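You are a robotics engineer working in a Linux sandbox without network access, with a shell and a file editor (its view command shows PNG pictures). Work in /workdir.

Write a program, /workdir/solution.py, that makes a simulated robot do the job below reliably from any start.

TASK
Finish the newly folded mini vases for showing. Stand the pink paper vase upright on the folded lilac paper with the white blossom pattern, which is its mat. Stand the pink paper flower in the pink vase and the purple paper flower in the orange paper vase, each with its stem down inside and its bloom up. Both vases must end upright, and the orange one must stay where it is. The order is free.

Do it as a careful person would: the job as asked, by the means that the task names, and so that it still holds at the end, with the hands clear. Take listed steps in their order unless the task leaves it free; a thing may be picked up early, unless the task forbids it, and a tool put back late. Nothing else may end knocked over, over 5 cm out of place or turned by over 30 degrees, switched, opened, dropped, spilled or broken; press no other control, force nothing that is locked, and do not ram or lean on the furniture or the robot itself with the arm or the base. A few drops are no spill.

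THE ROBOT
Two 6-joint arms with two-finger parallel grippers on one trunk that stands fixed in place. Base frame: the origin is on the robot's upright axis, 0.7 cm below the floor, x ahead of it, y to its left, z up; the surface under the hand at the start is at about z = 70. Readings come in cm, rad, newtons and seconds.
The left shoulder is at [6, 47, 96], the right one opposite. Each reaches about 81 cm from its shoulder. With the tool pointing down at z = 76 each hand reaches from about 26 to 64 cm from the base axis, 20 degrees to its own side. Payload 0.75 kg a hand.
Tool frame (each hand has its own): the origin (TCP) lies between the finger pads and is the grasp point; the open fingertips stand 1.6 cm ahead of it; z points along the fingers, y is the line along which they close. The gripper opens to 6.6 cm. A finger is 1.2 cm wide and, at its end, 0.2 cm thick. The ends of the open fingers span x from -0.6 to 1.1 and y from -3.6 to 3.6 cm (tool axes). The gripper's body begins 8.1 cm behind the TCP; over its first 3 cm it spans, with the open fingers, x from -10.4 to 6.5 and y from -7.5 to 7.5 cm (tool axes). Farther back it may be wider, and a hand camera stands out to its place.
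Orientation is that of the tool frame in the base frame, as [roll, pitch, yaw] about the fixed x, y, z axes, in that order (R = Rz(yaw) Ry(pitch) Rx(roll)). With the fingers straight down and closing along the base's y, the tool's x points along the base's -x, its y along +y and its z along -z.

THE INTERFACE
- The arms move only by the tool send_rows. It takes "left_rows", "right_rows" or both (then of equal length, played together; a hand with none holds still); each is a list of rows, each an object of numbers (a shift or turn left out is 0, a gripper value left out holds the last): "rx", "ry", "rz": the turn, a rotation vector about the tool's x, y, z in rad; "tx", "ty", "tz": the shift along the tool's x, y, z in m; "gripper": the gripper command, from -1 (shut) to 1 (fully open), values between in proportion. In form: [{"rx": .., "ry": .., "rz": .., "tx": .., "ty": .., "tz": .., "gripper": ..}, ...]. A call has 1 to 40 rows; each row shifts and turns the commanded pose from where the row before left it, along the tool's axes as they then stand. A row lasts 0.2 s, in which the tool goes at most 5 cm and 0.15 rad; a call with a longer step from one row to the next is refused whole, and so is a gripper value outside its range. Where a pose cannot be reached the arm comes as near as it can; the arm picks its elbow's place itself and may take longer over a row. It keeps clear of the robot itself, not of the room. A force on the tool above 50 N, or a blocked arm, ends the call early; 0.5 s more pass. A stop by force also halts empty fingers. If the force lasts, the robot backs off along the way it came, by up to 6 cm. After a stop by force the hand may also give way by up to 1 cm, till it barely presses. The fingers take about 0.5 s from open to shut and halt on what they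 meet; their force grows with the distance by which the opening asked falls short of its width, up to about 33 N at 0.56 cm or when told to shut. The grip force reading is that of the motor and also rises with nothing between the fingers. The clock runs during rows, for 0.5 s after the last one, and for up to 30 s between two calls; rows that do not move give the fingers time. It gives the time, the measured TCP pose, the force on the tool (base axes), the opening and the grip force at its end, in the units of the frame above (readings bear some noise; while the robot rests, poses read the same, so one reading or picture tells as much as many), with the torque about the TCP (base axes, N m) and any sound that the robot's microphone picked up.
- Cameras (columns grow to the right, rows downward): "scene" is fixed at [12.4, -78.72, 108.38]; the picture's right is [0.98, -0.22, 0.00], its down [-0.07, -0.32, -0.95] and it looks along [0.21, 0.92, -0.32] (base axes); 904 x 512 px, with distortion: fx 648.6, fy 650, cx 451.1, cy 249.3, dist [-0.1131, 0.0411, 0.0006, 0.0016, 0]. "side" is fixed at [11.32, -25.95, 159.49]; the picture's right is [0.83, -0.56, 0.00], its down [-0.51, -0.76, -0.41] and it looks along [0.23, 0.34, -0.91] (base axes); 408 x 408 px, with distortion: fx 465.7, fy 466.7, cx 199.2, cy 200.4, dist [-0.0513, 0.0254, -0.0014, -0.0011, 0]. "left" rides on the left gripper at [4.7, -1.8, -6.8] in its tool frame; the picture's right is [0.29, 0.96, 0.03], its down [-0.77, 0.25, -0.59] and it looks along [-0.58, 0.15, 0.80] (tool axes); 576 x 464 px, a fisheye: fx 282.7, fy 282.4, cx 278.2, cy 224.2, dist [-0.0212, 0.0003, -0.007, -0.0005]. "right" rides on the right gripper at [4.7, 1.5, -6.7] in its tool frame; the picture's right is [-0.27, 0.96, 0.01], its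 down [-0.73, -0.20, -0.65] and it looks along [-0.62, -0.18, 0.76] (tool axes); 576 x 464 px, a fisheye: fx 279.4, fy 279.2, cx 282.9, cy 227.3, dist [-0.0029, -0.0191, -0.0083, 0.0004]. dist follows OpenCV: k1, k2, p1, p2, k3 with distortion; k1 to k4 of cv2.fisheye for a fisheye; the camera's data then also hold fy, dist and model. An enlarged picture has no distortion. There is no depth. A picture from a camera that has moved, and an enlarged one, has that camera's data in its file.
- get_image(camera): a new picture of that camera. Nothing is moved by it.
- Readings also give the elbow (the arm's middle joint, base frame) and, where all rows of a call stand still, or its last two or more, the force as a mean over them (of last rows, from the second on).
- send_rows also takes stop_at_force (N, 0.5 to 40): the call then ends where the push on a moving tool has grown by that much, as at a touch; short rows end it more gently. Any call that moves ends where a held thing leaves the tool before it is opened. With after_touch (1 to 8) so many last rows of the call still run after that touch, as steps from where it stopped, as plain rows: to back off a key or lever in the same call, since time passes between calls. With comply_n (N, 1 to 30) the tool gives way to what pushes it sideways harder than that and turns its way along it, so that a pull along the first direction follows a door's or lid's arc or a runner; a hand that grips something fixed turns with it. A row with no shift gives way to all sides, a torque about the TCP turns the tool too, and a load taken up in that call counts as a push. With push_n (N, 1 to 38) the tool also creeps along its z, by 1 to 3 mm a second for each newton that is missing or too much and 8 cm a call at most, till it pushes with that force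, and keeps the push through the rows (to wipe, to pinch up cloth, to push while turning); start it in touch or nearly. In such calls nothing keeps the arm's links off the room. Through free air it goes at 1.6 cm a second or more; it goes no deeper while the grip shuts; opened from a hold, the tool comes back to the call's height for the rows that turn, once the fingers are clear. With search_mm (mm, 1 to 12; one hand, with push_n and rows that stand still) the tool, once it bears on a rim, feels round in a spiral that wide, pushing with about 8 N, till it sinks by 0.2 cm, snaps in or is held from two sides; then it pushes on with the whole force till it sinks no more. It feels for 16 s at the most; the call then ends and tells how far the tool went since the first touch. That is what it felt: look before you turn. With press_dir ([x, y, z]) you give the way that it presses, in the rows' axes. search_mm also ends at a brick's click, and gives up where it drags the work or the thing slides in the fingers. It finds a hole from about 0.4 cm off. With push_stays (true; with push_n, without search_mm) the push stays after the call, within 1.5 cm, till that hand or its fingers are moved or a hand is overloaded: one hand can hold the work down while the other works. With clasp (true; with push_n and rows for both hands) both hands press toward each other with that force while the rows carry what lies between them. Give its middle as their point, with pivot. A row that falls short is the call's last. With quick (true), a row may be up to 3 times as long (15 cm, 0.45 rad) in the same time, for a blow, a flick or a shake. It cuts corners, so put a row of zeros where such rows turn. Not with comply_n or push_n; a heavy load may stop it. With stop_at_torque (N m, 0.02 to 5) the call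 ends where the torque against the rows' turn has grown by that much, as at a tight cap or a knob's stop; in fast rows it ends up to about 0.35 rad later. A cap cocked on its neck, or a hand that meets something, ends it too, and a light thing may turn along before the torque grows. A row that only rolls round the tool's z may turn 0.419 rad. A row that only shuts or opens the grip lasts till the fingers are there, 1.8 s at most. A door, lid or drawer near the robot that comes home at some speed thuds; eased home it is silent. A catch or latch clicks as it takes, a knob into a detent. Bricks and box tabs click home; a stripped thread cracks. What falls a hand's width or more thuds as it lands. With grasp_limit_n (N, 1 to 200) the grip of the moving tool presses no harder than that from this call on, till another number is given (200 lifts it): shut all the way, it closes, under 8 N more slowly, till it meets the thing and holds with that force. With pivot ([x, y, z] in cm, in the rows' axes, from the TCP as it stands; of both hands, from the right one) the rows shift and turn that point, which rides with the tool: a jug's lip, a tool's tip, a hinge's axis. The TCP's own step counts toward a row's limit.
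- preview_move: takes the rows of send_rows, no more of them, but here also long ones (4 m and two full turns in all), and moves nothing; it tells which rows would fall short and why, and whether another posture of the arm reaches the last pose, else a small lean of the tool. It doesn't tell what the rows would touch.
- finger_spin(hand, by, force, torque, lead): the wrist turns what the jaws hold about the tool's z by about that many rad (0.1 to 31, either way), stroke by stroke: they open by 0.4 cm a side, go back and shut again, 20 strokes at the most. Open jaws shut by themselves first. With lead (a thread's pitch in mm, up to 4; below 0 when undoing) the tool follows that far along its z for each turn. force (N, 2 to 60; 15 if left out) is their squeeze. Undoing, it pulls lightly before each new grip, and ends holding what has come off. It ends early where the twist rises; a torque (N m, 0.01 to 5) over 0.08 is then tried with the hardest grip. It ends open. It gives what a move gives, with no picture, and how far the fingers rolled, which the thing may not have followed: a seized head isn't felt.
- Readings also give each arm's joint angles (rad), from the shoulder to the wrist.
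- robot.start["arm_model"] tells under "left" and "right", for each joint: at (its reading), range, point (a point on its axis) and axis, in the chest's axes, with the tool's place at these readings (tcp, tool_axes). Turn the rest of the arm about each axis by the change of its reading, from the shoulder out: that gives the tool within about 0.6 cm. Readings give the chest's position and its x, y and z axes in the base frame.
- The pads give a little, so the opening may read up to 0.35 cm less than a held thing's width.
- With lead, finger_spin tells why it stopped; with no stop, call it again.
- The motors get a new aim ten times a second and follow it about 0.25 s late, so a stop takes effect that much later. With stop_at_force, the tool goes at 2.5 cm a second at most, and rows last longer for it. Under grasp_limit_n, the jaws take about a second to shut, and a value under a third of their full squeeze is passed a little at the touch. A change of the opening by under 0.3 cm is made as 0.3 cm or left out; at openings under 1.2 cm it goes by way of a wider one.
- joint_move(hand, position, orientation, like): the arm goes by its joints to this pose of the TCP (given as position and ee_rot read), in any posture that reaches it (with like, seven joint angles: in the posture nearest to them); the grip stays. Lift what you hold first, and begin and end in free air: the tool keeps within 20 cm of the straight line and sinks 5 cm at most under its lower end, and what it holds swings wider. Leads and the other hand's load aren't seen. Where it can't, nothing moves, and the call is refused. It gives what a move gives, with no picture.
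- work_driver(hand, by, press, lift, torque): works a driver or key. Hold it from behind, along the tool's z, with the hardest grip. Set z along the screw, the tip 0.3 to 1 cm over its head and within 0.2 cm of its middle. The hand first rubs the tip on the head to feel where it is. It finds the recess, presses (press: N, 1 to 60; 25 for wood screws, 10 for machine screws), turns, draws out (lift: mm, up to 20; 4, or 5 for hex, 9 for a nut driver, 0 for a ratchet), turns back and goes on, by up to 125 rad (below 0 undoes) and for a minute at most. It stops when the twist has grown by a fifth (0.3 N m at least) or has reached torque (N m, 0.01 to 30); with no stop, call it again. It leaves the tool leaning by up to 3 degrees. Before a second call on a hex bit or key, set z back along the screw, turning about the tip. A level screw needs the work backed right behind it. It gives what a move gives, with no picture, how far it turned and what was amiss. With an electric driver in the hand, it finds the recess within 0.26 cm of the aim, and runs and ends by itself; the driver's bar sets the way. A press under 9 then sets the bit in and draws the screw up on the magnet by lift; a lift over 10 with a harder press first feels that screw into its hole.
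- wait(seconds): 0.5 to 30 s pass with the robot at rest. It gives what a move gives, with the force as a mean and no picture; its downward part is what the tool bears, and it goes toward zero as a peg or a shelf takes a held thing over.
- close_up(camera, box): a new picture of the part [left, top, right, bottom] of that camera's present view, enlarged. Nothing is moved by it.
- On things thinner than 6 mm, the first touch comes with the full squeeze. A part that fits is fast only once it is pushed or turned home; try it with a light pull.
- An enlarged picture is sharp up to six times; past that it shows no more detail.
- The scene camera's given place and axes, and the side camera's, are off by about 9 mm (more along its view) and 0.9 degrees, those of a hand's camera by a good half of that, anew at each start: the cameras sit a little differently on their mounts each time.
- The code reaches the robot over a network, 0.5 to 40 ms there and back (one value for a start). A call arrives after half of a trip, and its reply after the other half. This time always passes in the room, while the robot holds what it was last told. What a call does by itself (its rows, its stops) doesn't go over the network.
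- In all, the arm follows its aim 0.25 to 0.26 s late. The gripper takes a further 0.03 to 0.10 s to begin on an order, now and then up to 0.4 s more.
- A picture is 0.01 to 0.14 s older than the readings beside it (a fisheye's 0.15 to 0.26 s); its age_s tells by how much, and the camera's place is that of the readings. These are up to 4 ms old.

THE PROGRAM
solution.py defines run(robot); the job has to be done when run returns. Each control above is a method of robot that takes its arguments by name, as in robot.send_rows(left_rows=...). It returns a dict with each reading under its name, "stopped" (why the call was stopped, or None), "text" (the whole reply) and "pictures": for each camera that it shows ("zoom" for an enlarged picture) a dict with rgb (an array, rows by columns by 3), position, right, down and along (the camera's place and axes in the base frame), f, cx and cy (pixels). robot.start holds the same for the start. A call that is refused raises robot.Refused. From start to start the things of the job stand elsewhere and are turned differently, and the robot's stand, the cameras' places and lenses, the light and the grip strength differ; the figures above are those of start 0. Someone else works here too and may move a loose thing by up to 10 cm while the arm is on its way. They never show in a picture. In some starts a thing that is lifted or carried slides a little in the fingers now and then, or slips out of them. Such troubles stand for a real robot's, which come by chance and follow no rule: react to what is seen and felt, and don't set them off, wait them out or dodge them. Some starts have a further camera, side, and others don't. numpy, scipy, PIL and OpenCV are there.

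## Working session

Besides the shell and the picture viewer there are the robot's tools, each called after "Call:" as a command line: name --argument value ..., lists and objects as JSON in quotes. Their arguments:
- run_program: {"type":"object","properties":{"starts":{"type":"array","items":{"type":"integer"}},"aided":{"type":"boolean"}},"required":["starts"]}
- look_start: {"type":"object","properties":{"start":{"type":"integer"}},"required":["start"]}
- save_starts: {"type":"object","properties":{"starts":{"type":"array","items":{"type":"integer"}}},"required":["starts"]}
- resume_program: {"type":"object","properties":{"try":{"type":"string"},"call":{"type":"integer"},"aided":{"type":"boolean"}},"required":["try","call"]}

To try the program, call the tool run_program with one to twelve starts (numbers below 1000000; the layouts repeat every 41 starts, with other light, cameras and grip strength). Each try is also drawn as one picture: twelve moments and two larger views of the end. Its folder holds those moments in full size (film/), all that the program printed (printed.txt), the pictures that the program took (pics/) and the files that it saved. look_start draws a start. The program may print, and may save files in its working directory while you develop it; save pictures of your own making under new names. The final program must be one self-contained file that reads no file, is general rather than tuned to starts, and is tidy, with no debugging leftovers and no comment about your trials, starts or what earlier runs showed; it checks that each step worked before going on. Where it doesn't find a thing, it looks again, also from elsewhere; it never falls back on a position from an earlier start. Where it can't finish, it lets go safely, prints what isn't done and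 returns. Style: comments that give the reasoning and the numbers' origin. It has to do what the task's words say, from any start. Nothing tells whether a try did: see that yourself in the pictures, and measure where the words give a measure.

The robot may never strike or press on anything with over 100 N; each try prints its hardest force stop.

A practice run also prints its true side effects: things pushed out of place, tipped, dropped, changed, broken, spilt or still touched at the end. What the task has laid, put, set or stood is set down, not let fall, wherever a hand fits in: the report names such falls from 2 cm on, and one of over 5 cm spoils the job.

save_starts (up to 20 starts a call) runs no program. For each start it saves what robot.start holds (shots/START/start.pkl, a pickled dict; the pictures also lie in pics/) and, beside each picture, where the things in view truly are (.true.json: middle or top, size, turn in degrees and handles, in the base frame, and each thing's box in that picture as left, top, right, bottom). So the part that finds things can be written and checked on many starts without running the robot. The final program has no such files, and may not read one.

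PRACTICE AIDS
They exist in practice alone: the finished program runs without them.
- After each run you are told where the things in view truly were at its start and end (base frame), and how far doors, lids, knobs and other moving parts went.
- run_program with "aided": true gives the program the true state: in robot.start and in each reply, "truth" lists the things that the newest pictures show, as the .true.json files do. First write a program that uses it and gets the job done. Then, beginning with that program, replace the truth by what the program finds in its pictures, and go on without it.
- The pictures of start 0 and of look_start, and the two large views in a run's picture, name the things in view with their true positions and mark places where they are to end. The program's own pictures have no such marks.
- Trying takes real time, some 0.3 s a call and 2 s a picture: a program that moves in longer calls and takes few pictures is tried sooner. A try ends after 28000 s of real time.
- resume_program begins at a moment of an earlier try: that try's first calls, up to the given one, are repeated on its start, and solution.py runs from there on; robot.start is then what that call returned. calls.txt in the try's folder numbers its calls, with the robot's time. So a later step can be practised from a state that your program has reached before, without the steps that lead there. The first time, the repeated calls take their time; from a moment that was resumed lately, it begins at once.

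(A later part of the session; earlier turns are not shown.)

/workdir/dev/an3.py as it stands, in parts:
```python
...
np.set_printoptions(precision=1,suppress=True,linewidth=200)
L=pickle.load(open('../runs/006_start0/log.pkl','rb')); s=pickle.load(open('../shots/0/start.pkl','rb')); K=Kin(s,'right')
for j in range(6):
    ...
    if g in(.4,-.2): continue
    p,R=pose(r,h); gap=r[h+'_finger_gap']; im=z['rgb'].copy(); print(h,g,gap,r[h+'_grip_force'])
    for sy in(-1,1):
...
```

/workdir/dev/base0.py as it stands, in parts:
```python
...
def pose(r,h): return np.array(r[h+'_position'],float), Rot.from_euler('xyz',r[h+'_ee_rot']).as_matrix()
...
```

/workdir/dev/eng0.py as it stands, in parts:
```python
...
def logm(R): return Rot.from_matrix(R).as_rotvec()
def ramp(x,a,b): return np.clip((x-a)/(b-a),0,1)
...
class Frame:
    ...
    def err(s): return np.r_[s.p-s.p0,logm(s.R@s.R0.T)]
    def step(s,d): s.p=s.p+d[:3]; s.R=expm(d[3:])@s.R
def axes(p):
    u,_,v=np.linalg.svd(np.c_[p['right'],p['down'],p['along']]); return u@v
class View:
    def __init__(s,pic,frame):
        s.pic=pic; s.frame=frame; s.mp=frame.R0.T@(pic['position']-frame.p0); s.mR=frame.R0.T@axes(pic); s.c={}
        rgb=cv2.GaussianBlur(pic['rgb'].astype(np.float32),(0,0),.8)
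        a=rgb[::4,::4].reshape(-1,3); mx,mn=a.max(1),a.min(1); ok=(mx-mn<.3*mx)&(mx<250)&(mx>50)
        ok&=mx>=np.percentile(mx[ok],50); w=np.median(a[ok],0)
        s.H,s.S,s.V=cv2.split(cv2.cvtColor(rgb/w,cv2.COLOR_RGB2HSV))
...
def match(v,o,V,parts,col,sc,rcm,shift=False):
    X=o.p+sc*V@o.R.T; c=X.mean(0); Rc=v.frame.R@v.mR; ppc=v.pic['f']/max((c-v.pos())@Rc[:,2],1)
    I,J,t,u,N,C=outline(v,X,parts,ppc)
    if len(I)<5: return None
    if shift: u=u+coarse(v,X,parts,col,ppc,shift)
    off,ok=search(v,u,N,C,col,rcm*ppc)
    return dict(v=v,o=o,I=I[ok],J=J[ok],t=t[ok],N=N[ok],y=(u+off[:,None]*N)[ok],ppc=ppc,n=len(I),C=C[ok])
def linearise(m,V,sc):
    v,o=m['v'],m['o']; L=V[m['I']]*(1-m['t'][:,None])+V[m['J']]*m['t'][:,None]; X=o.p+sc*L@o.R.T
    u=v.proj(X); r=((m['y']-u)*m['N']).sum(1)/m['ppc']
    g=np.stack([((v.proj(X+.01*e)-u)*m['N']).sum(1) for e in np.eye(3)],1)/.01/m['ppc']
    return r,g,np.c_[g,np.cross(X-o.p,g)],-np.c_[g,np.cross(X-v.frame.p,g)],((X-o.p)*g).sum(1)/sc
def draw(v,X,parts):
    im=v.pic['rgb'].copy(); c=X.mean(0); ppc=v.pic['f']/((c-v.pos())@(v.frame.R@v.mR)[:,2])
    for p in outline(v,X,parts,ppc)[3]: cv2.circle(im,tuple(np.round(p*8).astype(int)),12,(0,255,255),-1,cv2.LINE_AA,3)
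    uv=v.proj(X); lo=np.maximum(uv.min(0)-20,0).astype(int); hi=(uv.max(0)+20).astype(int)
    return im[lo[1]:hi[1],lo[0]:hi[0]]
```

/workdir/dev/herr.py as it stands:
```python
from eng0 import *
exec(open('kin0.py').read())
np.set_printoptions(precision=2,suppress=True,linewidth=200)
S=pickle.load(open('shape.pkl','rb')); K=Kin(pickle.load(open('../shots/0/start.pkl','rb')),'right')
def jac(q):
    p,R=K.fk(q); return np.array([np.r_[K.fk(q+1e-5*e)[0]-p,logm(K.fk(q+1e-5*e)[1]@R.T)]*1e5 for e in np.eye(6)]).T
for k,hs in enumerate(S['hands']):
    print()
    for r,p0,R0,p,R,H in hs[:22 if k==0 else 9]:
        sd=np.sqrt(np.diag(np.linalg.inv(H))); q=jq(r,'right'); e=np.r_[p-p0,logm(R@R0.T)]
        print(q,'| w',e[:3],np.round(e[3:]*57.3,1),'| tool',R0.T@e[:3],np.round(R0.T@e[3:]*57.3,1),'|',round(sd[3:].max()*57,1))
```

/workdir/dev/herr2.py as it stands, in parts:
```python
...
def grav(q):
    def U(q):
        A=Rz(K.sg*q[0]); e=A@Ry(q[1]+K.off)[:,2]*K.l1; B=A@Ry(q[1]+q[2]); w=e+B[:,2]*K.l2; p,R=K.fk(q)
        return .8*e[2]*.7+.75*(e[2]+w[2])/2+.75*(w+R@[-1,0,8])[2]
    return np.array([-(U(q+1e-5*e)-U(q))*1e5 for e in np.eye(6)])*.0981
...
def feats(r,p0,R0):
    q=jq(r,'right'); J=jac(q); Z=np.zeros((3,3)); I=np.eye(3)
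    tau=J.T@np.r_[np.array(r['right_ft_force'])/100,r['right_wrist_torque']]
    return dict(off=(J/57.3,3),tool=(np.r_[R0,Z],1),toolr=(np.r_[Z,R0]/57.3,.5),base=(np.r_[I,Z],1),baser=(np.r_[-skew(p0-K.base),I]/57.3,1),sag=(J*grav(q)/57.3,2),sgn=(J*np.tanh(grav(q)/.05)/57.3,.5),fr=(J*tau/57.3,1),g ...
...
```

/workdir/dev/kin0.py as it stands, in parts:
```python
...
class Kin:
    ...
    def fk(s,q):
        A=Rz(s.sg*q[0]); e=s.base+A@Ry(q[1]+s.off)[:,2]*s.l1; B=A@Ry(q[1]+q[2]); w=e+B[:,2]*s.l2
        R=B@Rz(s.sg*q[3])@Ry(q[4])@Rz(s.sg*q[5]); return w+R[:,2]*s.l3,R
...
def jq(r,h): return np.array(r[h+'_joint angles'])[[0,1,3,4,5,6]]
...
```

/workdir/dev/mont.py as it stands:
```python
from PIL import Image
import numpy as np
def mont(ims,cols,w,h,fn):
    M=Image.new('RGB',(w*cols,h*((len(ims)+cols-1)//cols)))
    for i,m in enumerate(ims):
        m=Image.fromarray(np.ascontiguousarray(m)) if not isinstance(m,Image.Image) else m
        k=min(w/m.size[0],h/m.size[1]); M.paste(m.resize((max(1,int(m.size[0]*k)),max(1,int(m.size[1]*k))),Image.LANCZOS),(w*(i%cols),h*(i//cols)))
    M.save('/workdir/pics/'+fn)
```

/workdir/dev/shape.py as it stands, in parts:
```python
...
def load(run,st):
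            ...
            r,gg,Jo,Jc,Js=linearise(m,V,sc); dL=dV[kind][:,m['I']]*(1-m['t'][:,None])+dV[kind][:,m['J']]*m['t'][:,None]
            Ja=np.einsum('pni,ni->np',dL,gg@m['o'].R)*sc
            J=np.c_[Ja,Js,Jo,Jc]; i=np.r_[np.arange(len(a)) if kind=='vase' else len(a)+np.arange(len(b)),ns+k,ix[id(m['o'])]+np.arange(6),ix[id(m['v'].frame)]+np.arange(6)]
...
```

View /workdir/pics/a.png

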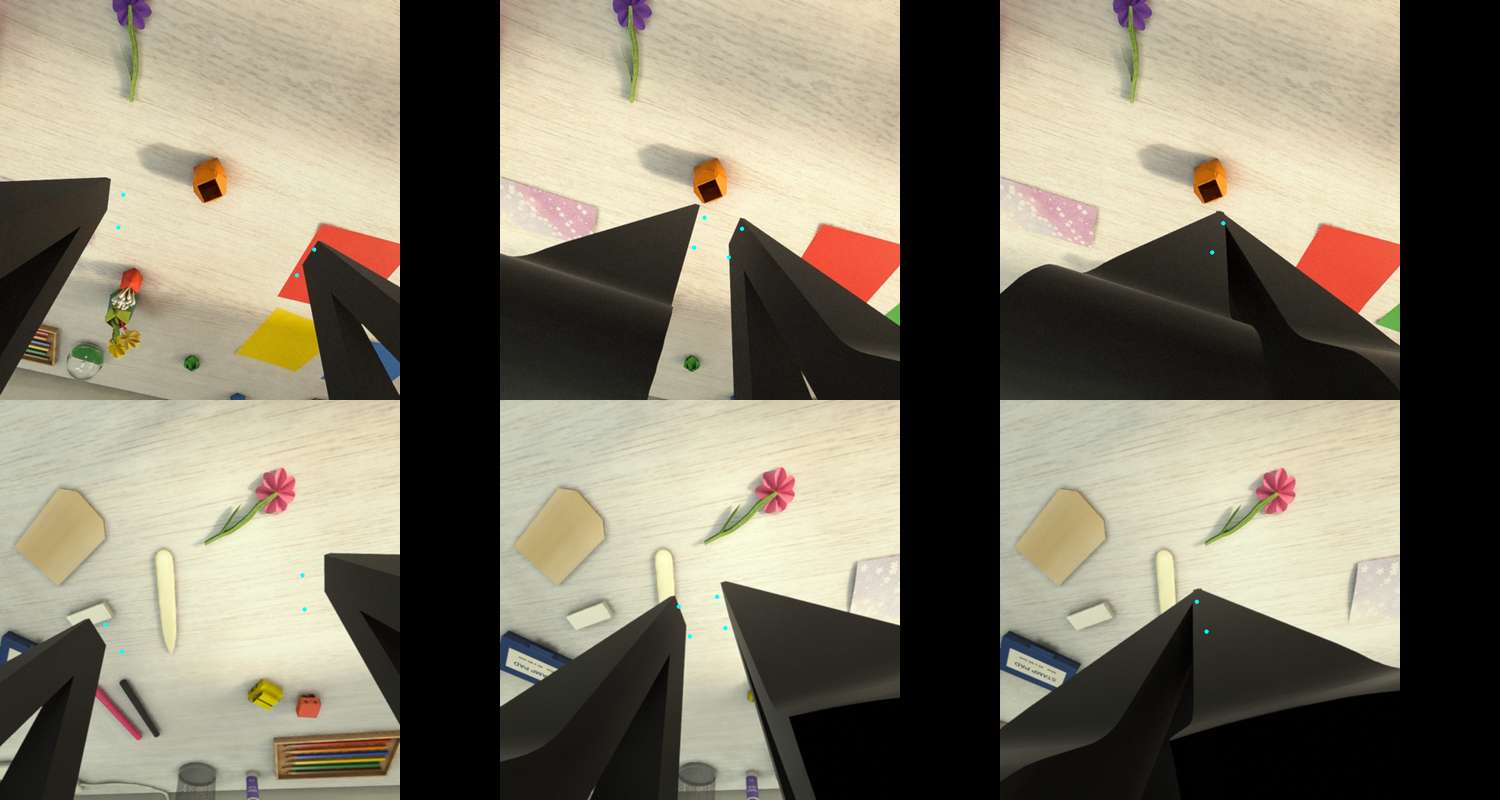

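View /workdir/pics/b.png

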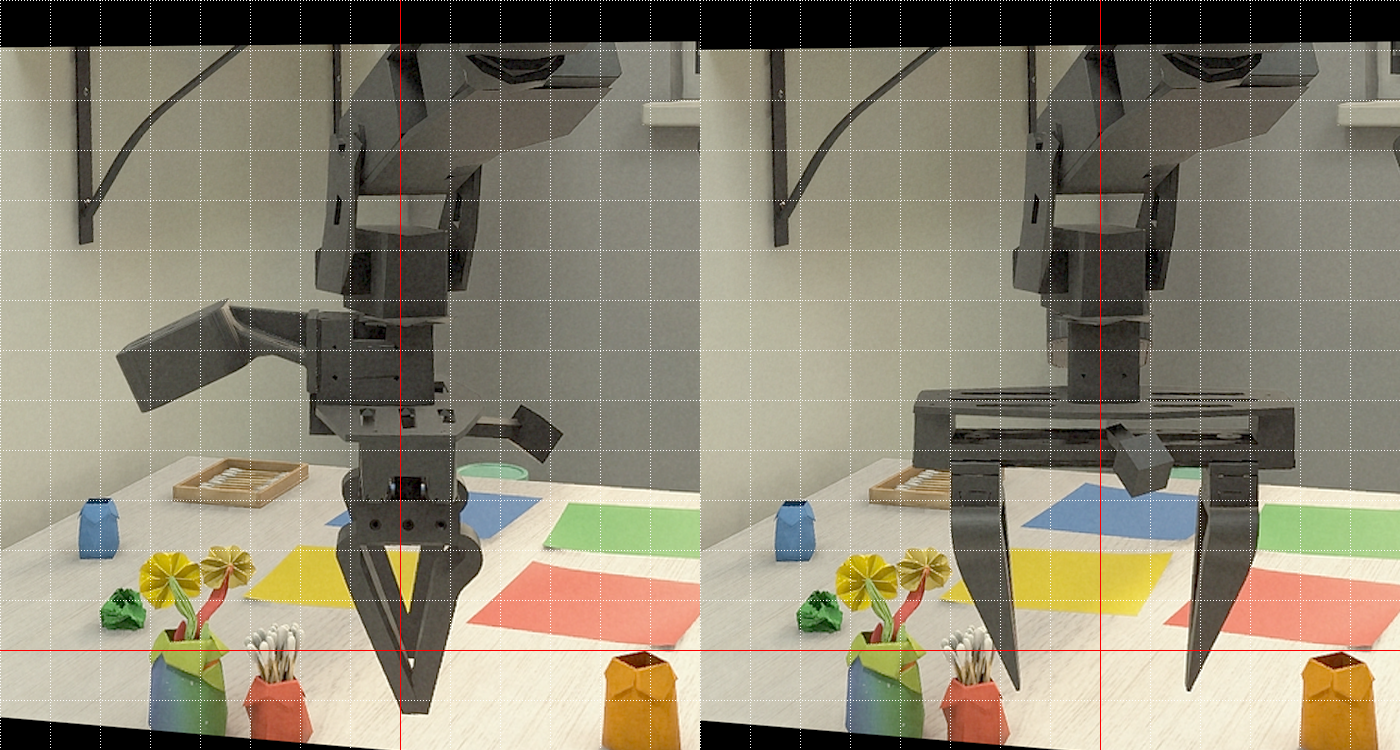

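```bash
cd /workdir/dev; cat > an4.py <<'E'
exec(open('herr2.py').read().split('for use in')[0])
from mont import mont
from base0 import pose, project
# which pose source is steadiest
for k,st in enumerate((0,2,9)):
    L=pickle.load(open(f'../runs/005_start{st}/log.pkl','rb')); hs=S['hands'][k]
    mp=np.array([h[2].T@(v[1]['position']-h[1]) for h,v in zip(hs,L['views'])]); mR=Rot.from_matrix([h[2].T@axes(v[1]) for h,v in zip(hs,L['views'])]); m=mR.mean()
    print('mount sd',mp.std(0),(mR*m.inv()).as_rotvec().std(0)*57)
    for src in('pose','joints','cam'):
        A=[];b=[];W=[]
        for (r,p0,R0,p,R,H),v in zip(hs,L['views']):
            if src=='joints': p0,R0=K.fk(jq(r,'right'))
            pc=p+R@(pose(r,'right')[1].T@(v[1]['position']-pose(r,'right')[0])); Rc=R@pose(r,'right')[1].T@axes(v[1])
            R=Rc@m.as_matrix().T; p=pc-R@mp.mean(0)
            if src=='cam': R0=axes(v[1])@m.as_matrix().T; p0=v[1]['position']-R0@mp.mean(0)
            F=feats(r,p0,R0); use=['off','tool','toolr','base']; A.append(np.concatenate([F[u][0] for u in use],1)); b.append(np.r_[p-p0,logm(R@R0.T)]); W.append(np.linalg.inv(np.linalg.inv(H)+np.diag([.05]*3+[.003]*3)**2))
        sg=np.concatenate([[F[u][1]]*F[u][0].shape[1] for u in use])
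        x=np.linalg.solve(sum(a.T@w@a for a,w in zip(A,W))+np.diag(1/sg**2.),sum(a.T@w@y for a,w,y in zip(A,W,b)))
        res=np.array([y-a@x for a,y in zip(A,b)])*[1,1,1,57,57,57]; print('  ',src,np.median(np.abs(res),0)*1.48)
# friction bands
for j in (0,1,2,3,4,5):
  for st in (0,2,9):
    M=pickle.load(open(f'../runs/005_start{st}/log.pkl','rb'))['moves'][1::2]; A=[];b=[]
    for (q0,_),(q,r) in zip(M,M[1:]):
        if abs(q[j]-q0[j])<.06: continue
        d=np.sign(q[j]-q0[j]); t=grav(q)[j]; A.append([t,d]); b.append((q-jq(r,'right'))[j]*1000)
    x=np.linalg.lstsq(A,b,rcond=1e-4)[0]; print(j,x,np.std(b-np.array(A)@x).round(1),np.mean(A,0)[0].round(1),end=' | ')
  print()
# beam
def back(p,uv,z):
    n=cv2.undistortPoints(np.array([[uv]],float),np.array([[p['f'],0,p['cx']],[0,p['fy'],p['cy']],[0,0,1]]),p['dist'])[0,0]; d=axes(p)@[*n,1]; return p['position']+d*(z-p['position'][2])/d[2]
for st,c,pts in((0,'scene',[(325,148),(415,511)]),(25,'scene',[(380,321),(195,462),(0,281)]),(7,'scene',[(510,182),(0,280)]),(9,'side',[(160,10),(150,400)])):
    p=pickle.load(open(f'../shots/{st}/start.pkl','rb'))['pictures'][c]
    for z in(82,83.3): print(st,z,*[back(p,u,z)[:2] for u in pts])
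p=pickle.load(open(f'../shots/7/start.pkl','rb'))['pictures']['scene']; print([back(p,(510,212),z) for z in(76,77.3,78.3)])
E
python3 an4.py
cat > fing.py <<'E'
from eng0 import *
from base0 import pose
from mont import mont
np.set_printoptions(precision=3,suppress=True,linewidth=200)
L=pickle.load(open('../runs/006_start0/log.pkl','rb'))
def model(a,gap):
    x0,x1,t0,xa,xb,xc,xd,t1,t2=a; V=[]
    for s in(-1,1): V+=[[x,s*(gap/2+t),z] for x,t,z in[(x0,0,1.6),(x1,0,1.6),(x0,t0,1.6),(x1,t0,1.6),(xa,0,-1.5),(xb,0,-1.5),(xc,t1,-1.5),(xd,t2,-1.5)]]
    return np.array(V),[(np.arange(8),'own'),(np.arange(8,16),'own')]
A0=np.array([-.35,.85,.2,-1.4,1.9,-1.4,1.9,1.5,1.5]); a=A0.copy(); fr={}; obs=[]
for h,g,r,z,f in L['fing']:
    if g<-.5: continue
    p,R=pose(r,h); z=dict(z); z['position']=R.T@(z['position']-p)
    for k in('right','down','along'): z[k]=R.T@z[k]
    z['position']=z['position']+([-.7,-.3,1.1] if h=='right' else 1.2*z['along'])
    F=fr.setdefault(h,Frame(z['position'],np.eye(3),[.03,.03,.3]+[.002]*3 if h=='right' else [.5]*3+[.008]*3)); v=View(z,F); v.c['fing']=ramp(v.V,.65,.35).astype(np.float32); v.c['dark']=v.V*0; obs.append((v,r[h+'_finger_gap']))
O=Frame([0,0,0],np.eye(3),[1]*6); fl=list(fr.values())
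for it,rcm in enumerate([.6,.5,.4,.3,.2,.2,.1,.1,.1,.05,.05,.05]):
    n=9+12; H=np.zeros((n,n)); g=np.zeros(n); sg=.2 if it>1 else 1e-3; H[:9,:9]=np.eye(9)/sg**2; g[:9]=-(a-A0)/sg**2; rs=[]
    for k,f in enumerate(fl): i=9+6*k+np.arange(6); H[i,i]+=1/f.sig**2; g[i]-=f.err()/f.sig**2
    for v,gap in obs:
        V,parts=model(a,gap); m=match(v,O,V,parts,'fing',1,rcm); r,gg,Jo,Jc,Js=linearise(m,V,1)
        dV=np.array([(model(a+1e-4*e,gap)[0]-V)*1e4 for e in np.eye(9)]); dL=dV[:,m['I']]*(1-m['t'][:,None])+dV[:,m['J']]*m['t'][:,None]
        J=np.c_[np.einsum('pni,ni->np',dL,gg),Jc]; i=np.r_[np.arange(9),9+6*fl.index(v.frame)+np.arange(6)]
        w=1/(1+(r*3/rcm)**2)/.03**2*((V[m['I'],2]>0)|(V[m['J'],2]>0)); H[np.ix_(i,i)]+=J.T@(J*w[:,None]); g[i]+=J.T@(w*r); rs+=list(abs(r))
    x=np.linalg.solve(H,g); a+=x[:9]
    for k,f in enumerate(fl): f.step(x[9+6*k:][:6])
print(np.percentile(rs,[50,90]),a,[f.err() for f in fl])
mont([draw(v,*model(a,gap)) for v,gap in obs[:4]],2,600,300,'a.png')
E
python3 fing.py
```

```text
mount sd [0.02 0.01 0.02] [0.06 0.06 0.03]
   pose [0.04 0.03 0.05 0.11 0.19 0.06]
   joints [0.05 0.04 0.03 0.12 0.15 0.07]
   cam [0.03 0.03 0.04 0.1  0.14 0.05]
mount sd [0.01 0.02 0.02] [0.05 0.05 0.03]
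   pose [0.04 0.03 0.1  0.15 0.18 0.08]
   joints [0.04 0.06 0.11 0.15 0.16 0.11]
   cam [0.04 0.04 0.09 0.14 0.19 0.08]
mount sd [0.02 0.02 0.02] [0.06 0.04 0.04]
   pose [0.03 0.03 0.03 0.06 0.13 0.05]
   joints [0.04 0.03 0.05 0.13 0.17 0.05]
   cam [0.02 0.04 0.03 0.1  0.13 0.05]
0 [0.   2.87] 2.3 0.0 | 0 [0.   1.56] 2.1 0.0 | 0 [0.   1.79] 1.3 0.0 | 
1 [-1.53 17.94] 3.5 6.0 | 1 [-1.92 17.36] 3.6 6.8 | 1 [-1.09 16.46] 3.6 6.2 | 
2 [1.09 5.42] 2.5 2.7 | 2 [1.97 1.1 ] 4.7 3.2 | 2 [0.54 5.49] 3.2 2.7 | 
3 [28.91  3.55] 4.9 -0.1 | 3 [21.64  2.36] 4.6 -0.1 | 3 [8.04 0.65] 5.2 -0.1 | 
4 [9.37 3.53] 3.0 -0.0 | 4 [2.96 2.42] 4.5 -0.0 | 4 [-5.29  2.11] 3.9 -0.1 | 
5 [-0.    4.84] 4.8 -0.0 | 5 [-0.    3.73] 4.7 -0.0 | 5 [-0.    3.86] 6.4 -0.0 | 
0 82 [16.63 73.66] [ 16.97 -48.88]
0 83.3 [16.42 66.15] [ 16.75 -50.35]
25 82 [ 15.87 -61.21] [-23.57 -60.64] [14.44  8.54]
25 83.3 [ 12.22 -62.71] [-25.42 -62.17] [10.86  3.86]
7 82 [12.32 69.01] [-11.66 -25.6 ]
7 83.3 [15.53 61.29] [ -7.04 -27.73]
9 82 [17.3  43.76] [ 19.34 -33.6 ]
9 83.3 [17.47 42.6 ] [ 19.48 -33.53]
[array([13.82, 65.92, 76.  ]), array([16.27, 60.  , 77.3 ]), array([18.16, 55.44, 78.3 ])]
[0.01  0.056] [-0.183  0.806  0.141 -0.737  1.816 -1.4    1.463  1.5    1.433] [array([ 0.329,  0.252, -0.517,  0.009,  0.001, -0.   ]), array([-0.007, -0.029,  0.07 , -0.002, -0.   ,  0.004])]
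```

View /workdir/pics/a.png

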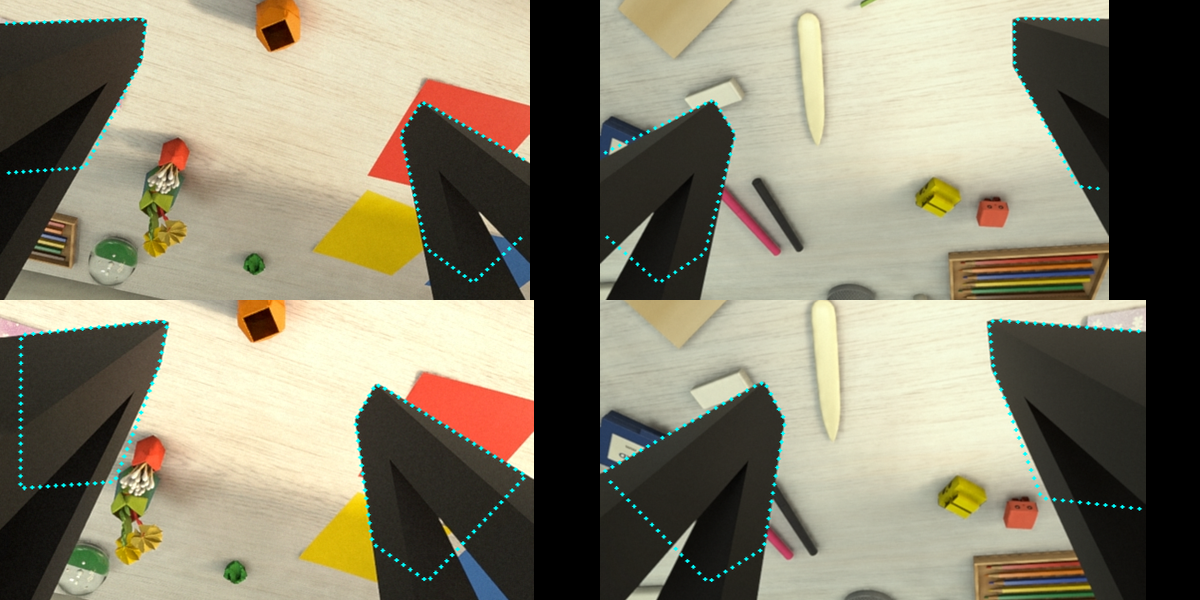

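```bash
cd /workdir/dev; python3 - <<'E'
s=open('fing.py').read()
s=s.replace("x0,x1,t0,xa,xb,xc,xd,t1,t2=a; V=[]","c,w,t0,xa,xb,xc,xd,t1,dy=a; V=[]; x0=-w;x1=w;t2=t1").replace("[[x,s*(gap/2+t),z]","[[c+s*x,s*(gap/2+t+dy),z]").replace("[-.35,.85,.2,-1.4,1.9,-1.4,1.9,1.5,1.5]","[.3,.5,.15,-1.3,1.3,-1.2,1.2,1.45,0]")
open('fing2.py','w').write(s)
s=open('fing.py').read()
s=s.replace("x0,x1,t0,xa,xb,xc,xd,t1,t2=a; V=[]","x0,x1,t0,xa,xb,dz,xd,dy,t2=a; V=[]; t1=t2; xc=xa").replace("[[x,s*(gap/2+t),z]","[[x,s*(gap/2+t+dy+dz*(z<0)),z]").replace("[-.35,.85,.2,-1.4,1.9,-1.4,1.9,1.5,1.5]","[-.2,.8,.15,-.8,1.8,0,1.5,0,1.45]")
open('fing3.py','w').write(s)
E
python3 fing2.py; python3 fing3.py
```

```text
[0.01  0.039] [ 0.201  0.526  0.013 -1.009  1.192 -1.191  1.233  1.202  0.114] [array([ 0.363,  0.348, -0.87 ,  0.024,  0.001,  0.002]), array([ 0.001,  0.003, -0.212, -0.003,  0.   ,  0.003])]
[0.005 0.024] [-0.174  0.807  0.164 -1.25   1.718  0.279  1.423  0.008  1.28 ] [array([ 0.327,  0.138, -0.529, -0.001,  0.002, -0.003]), array([ 0.012, -0.001,  0.028, -0.001,  0.   ,  0.004])]
```

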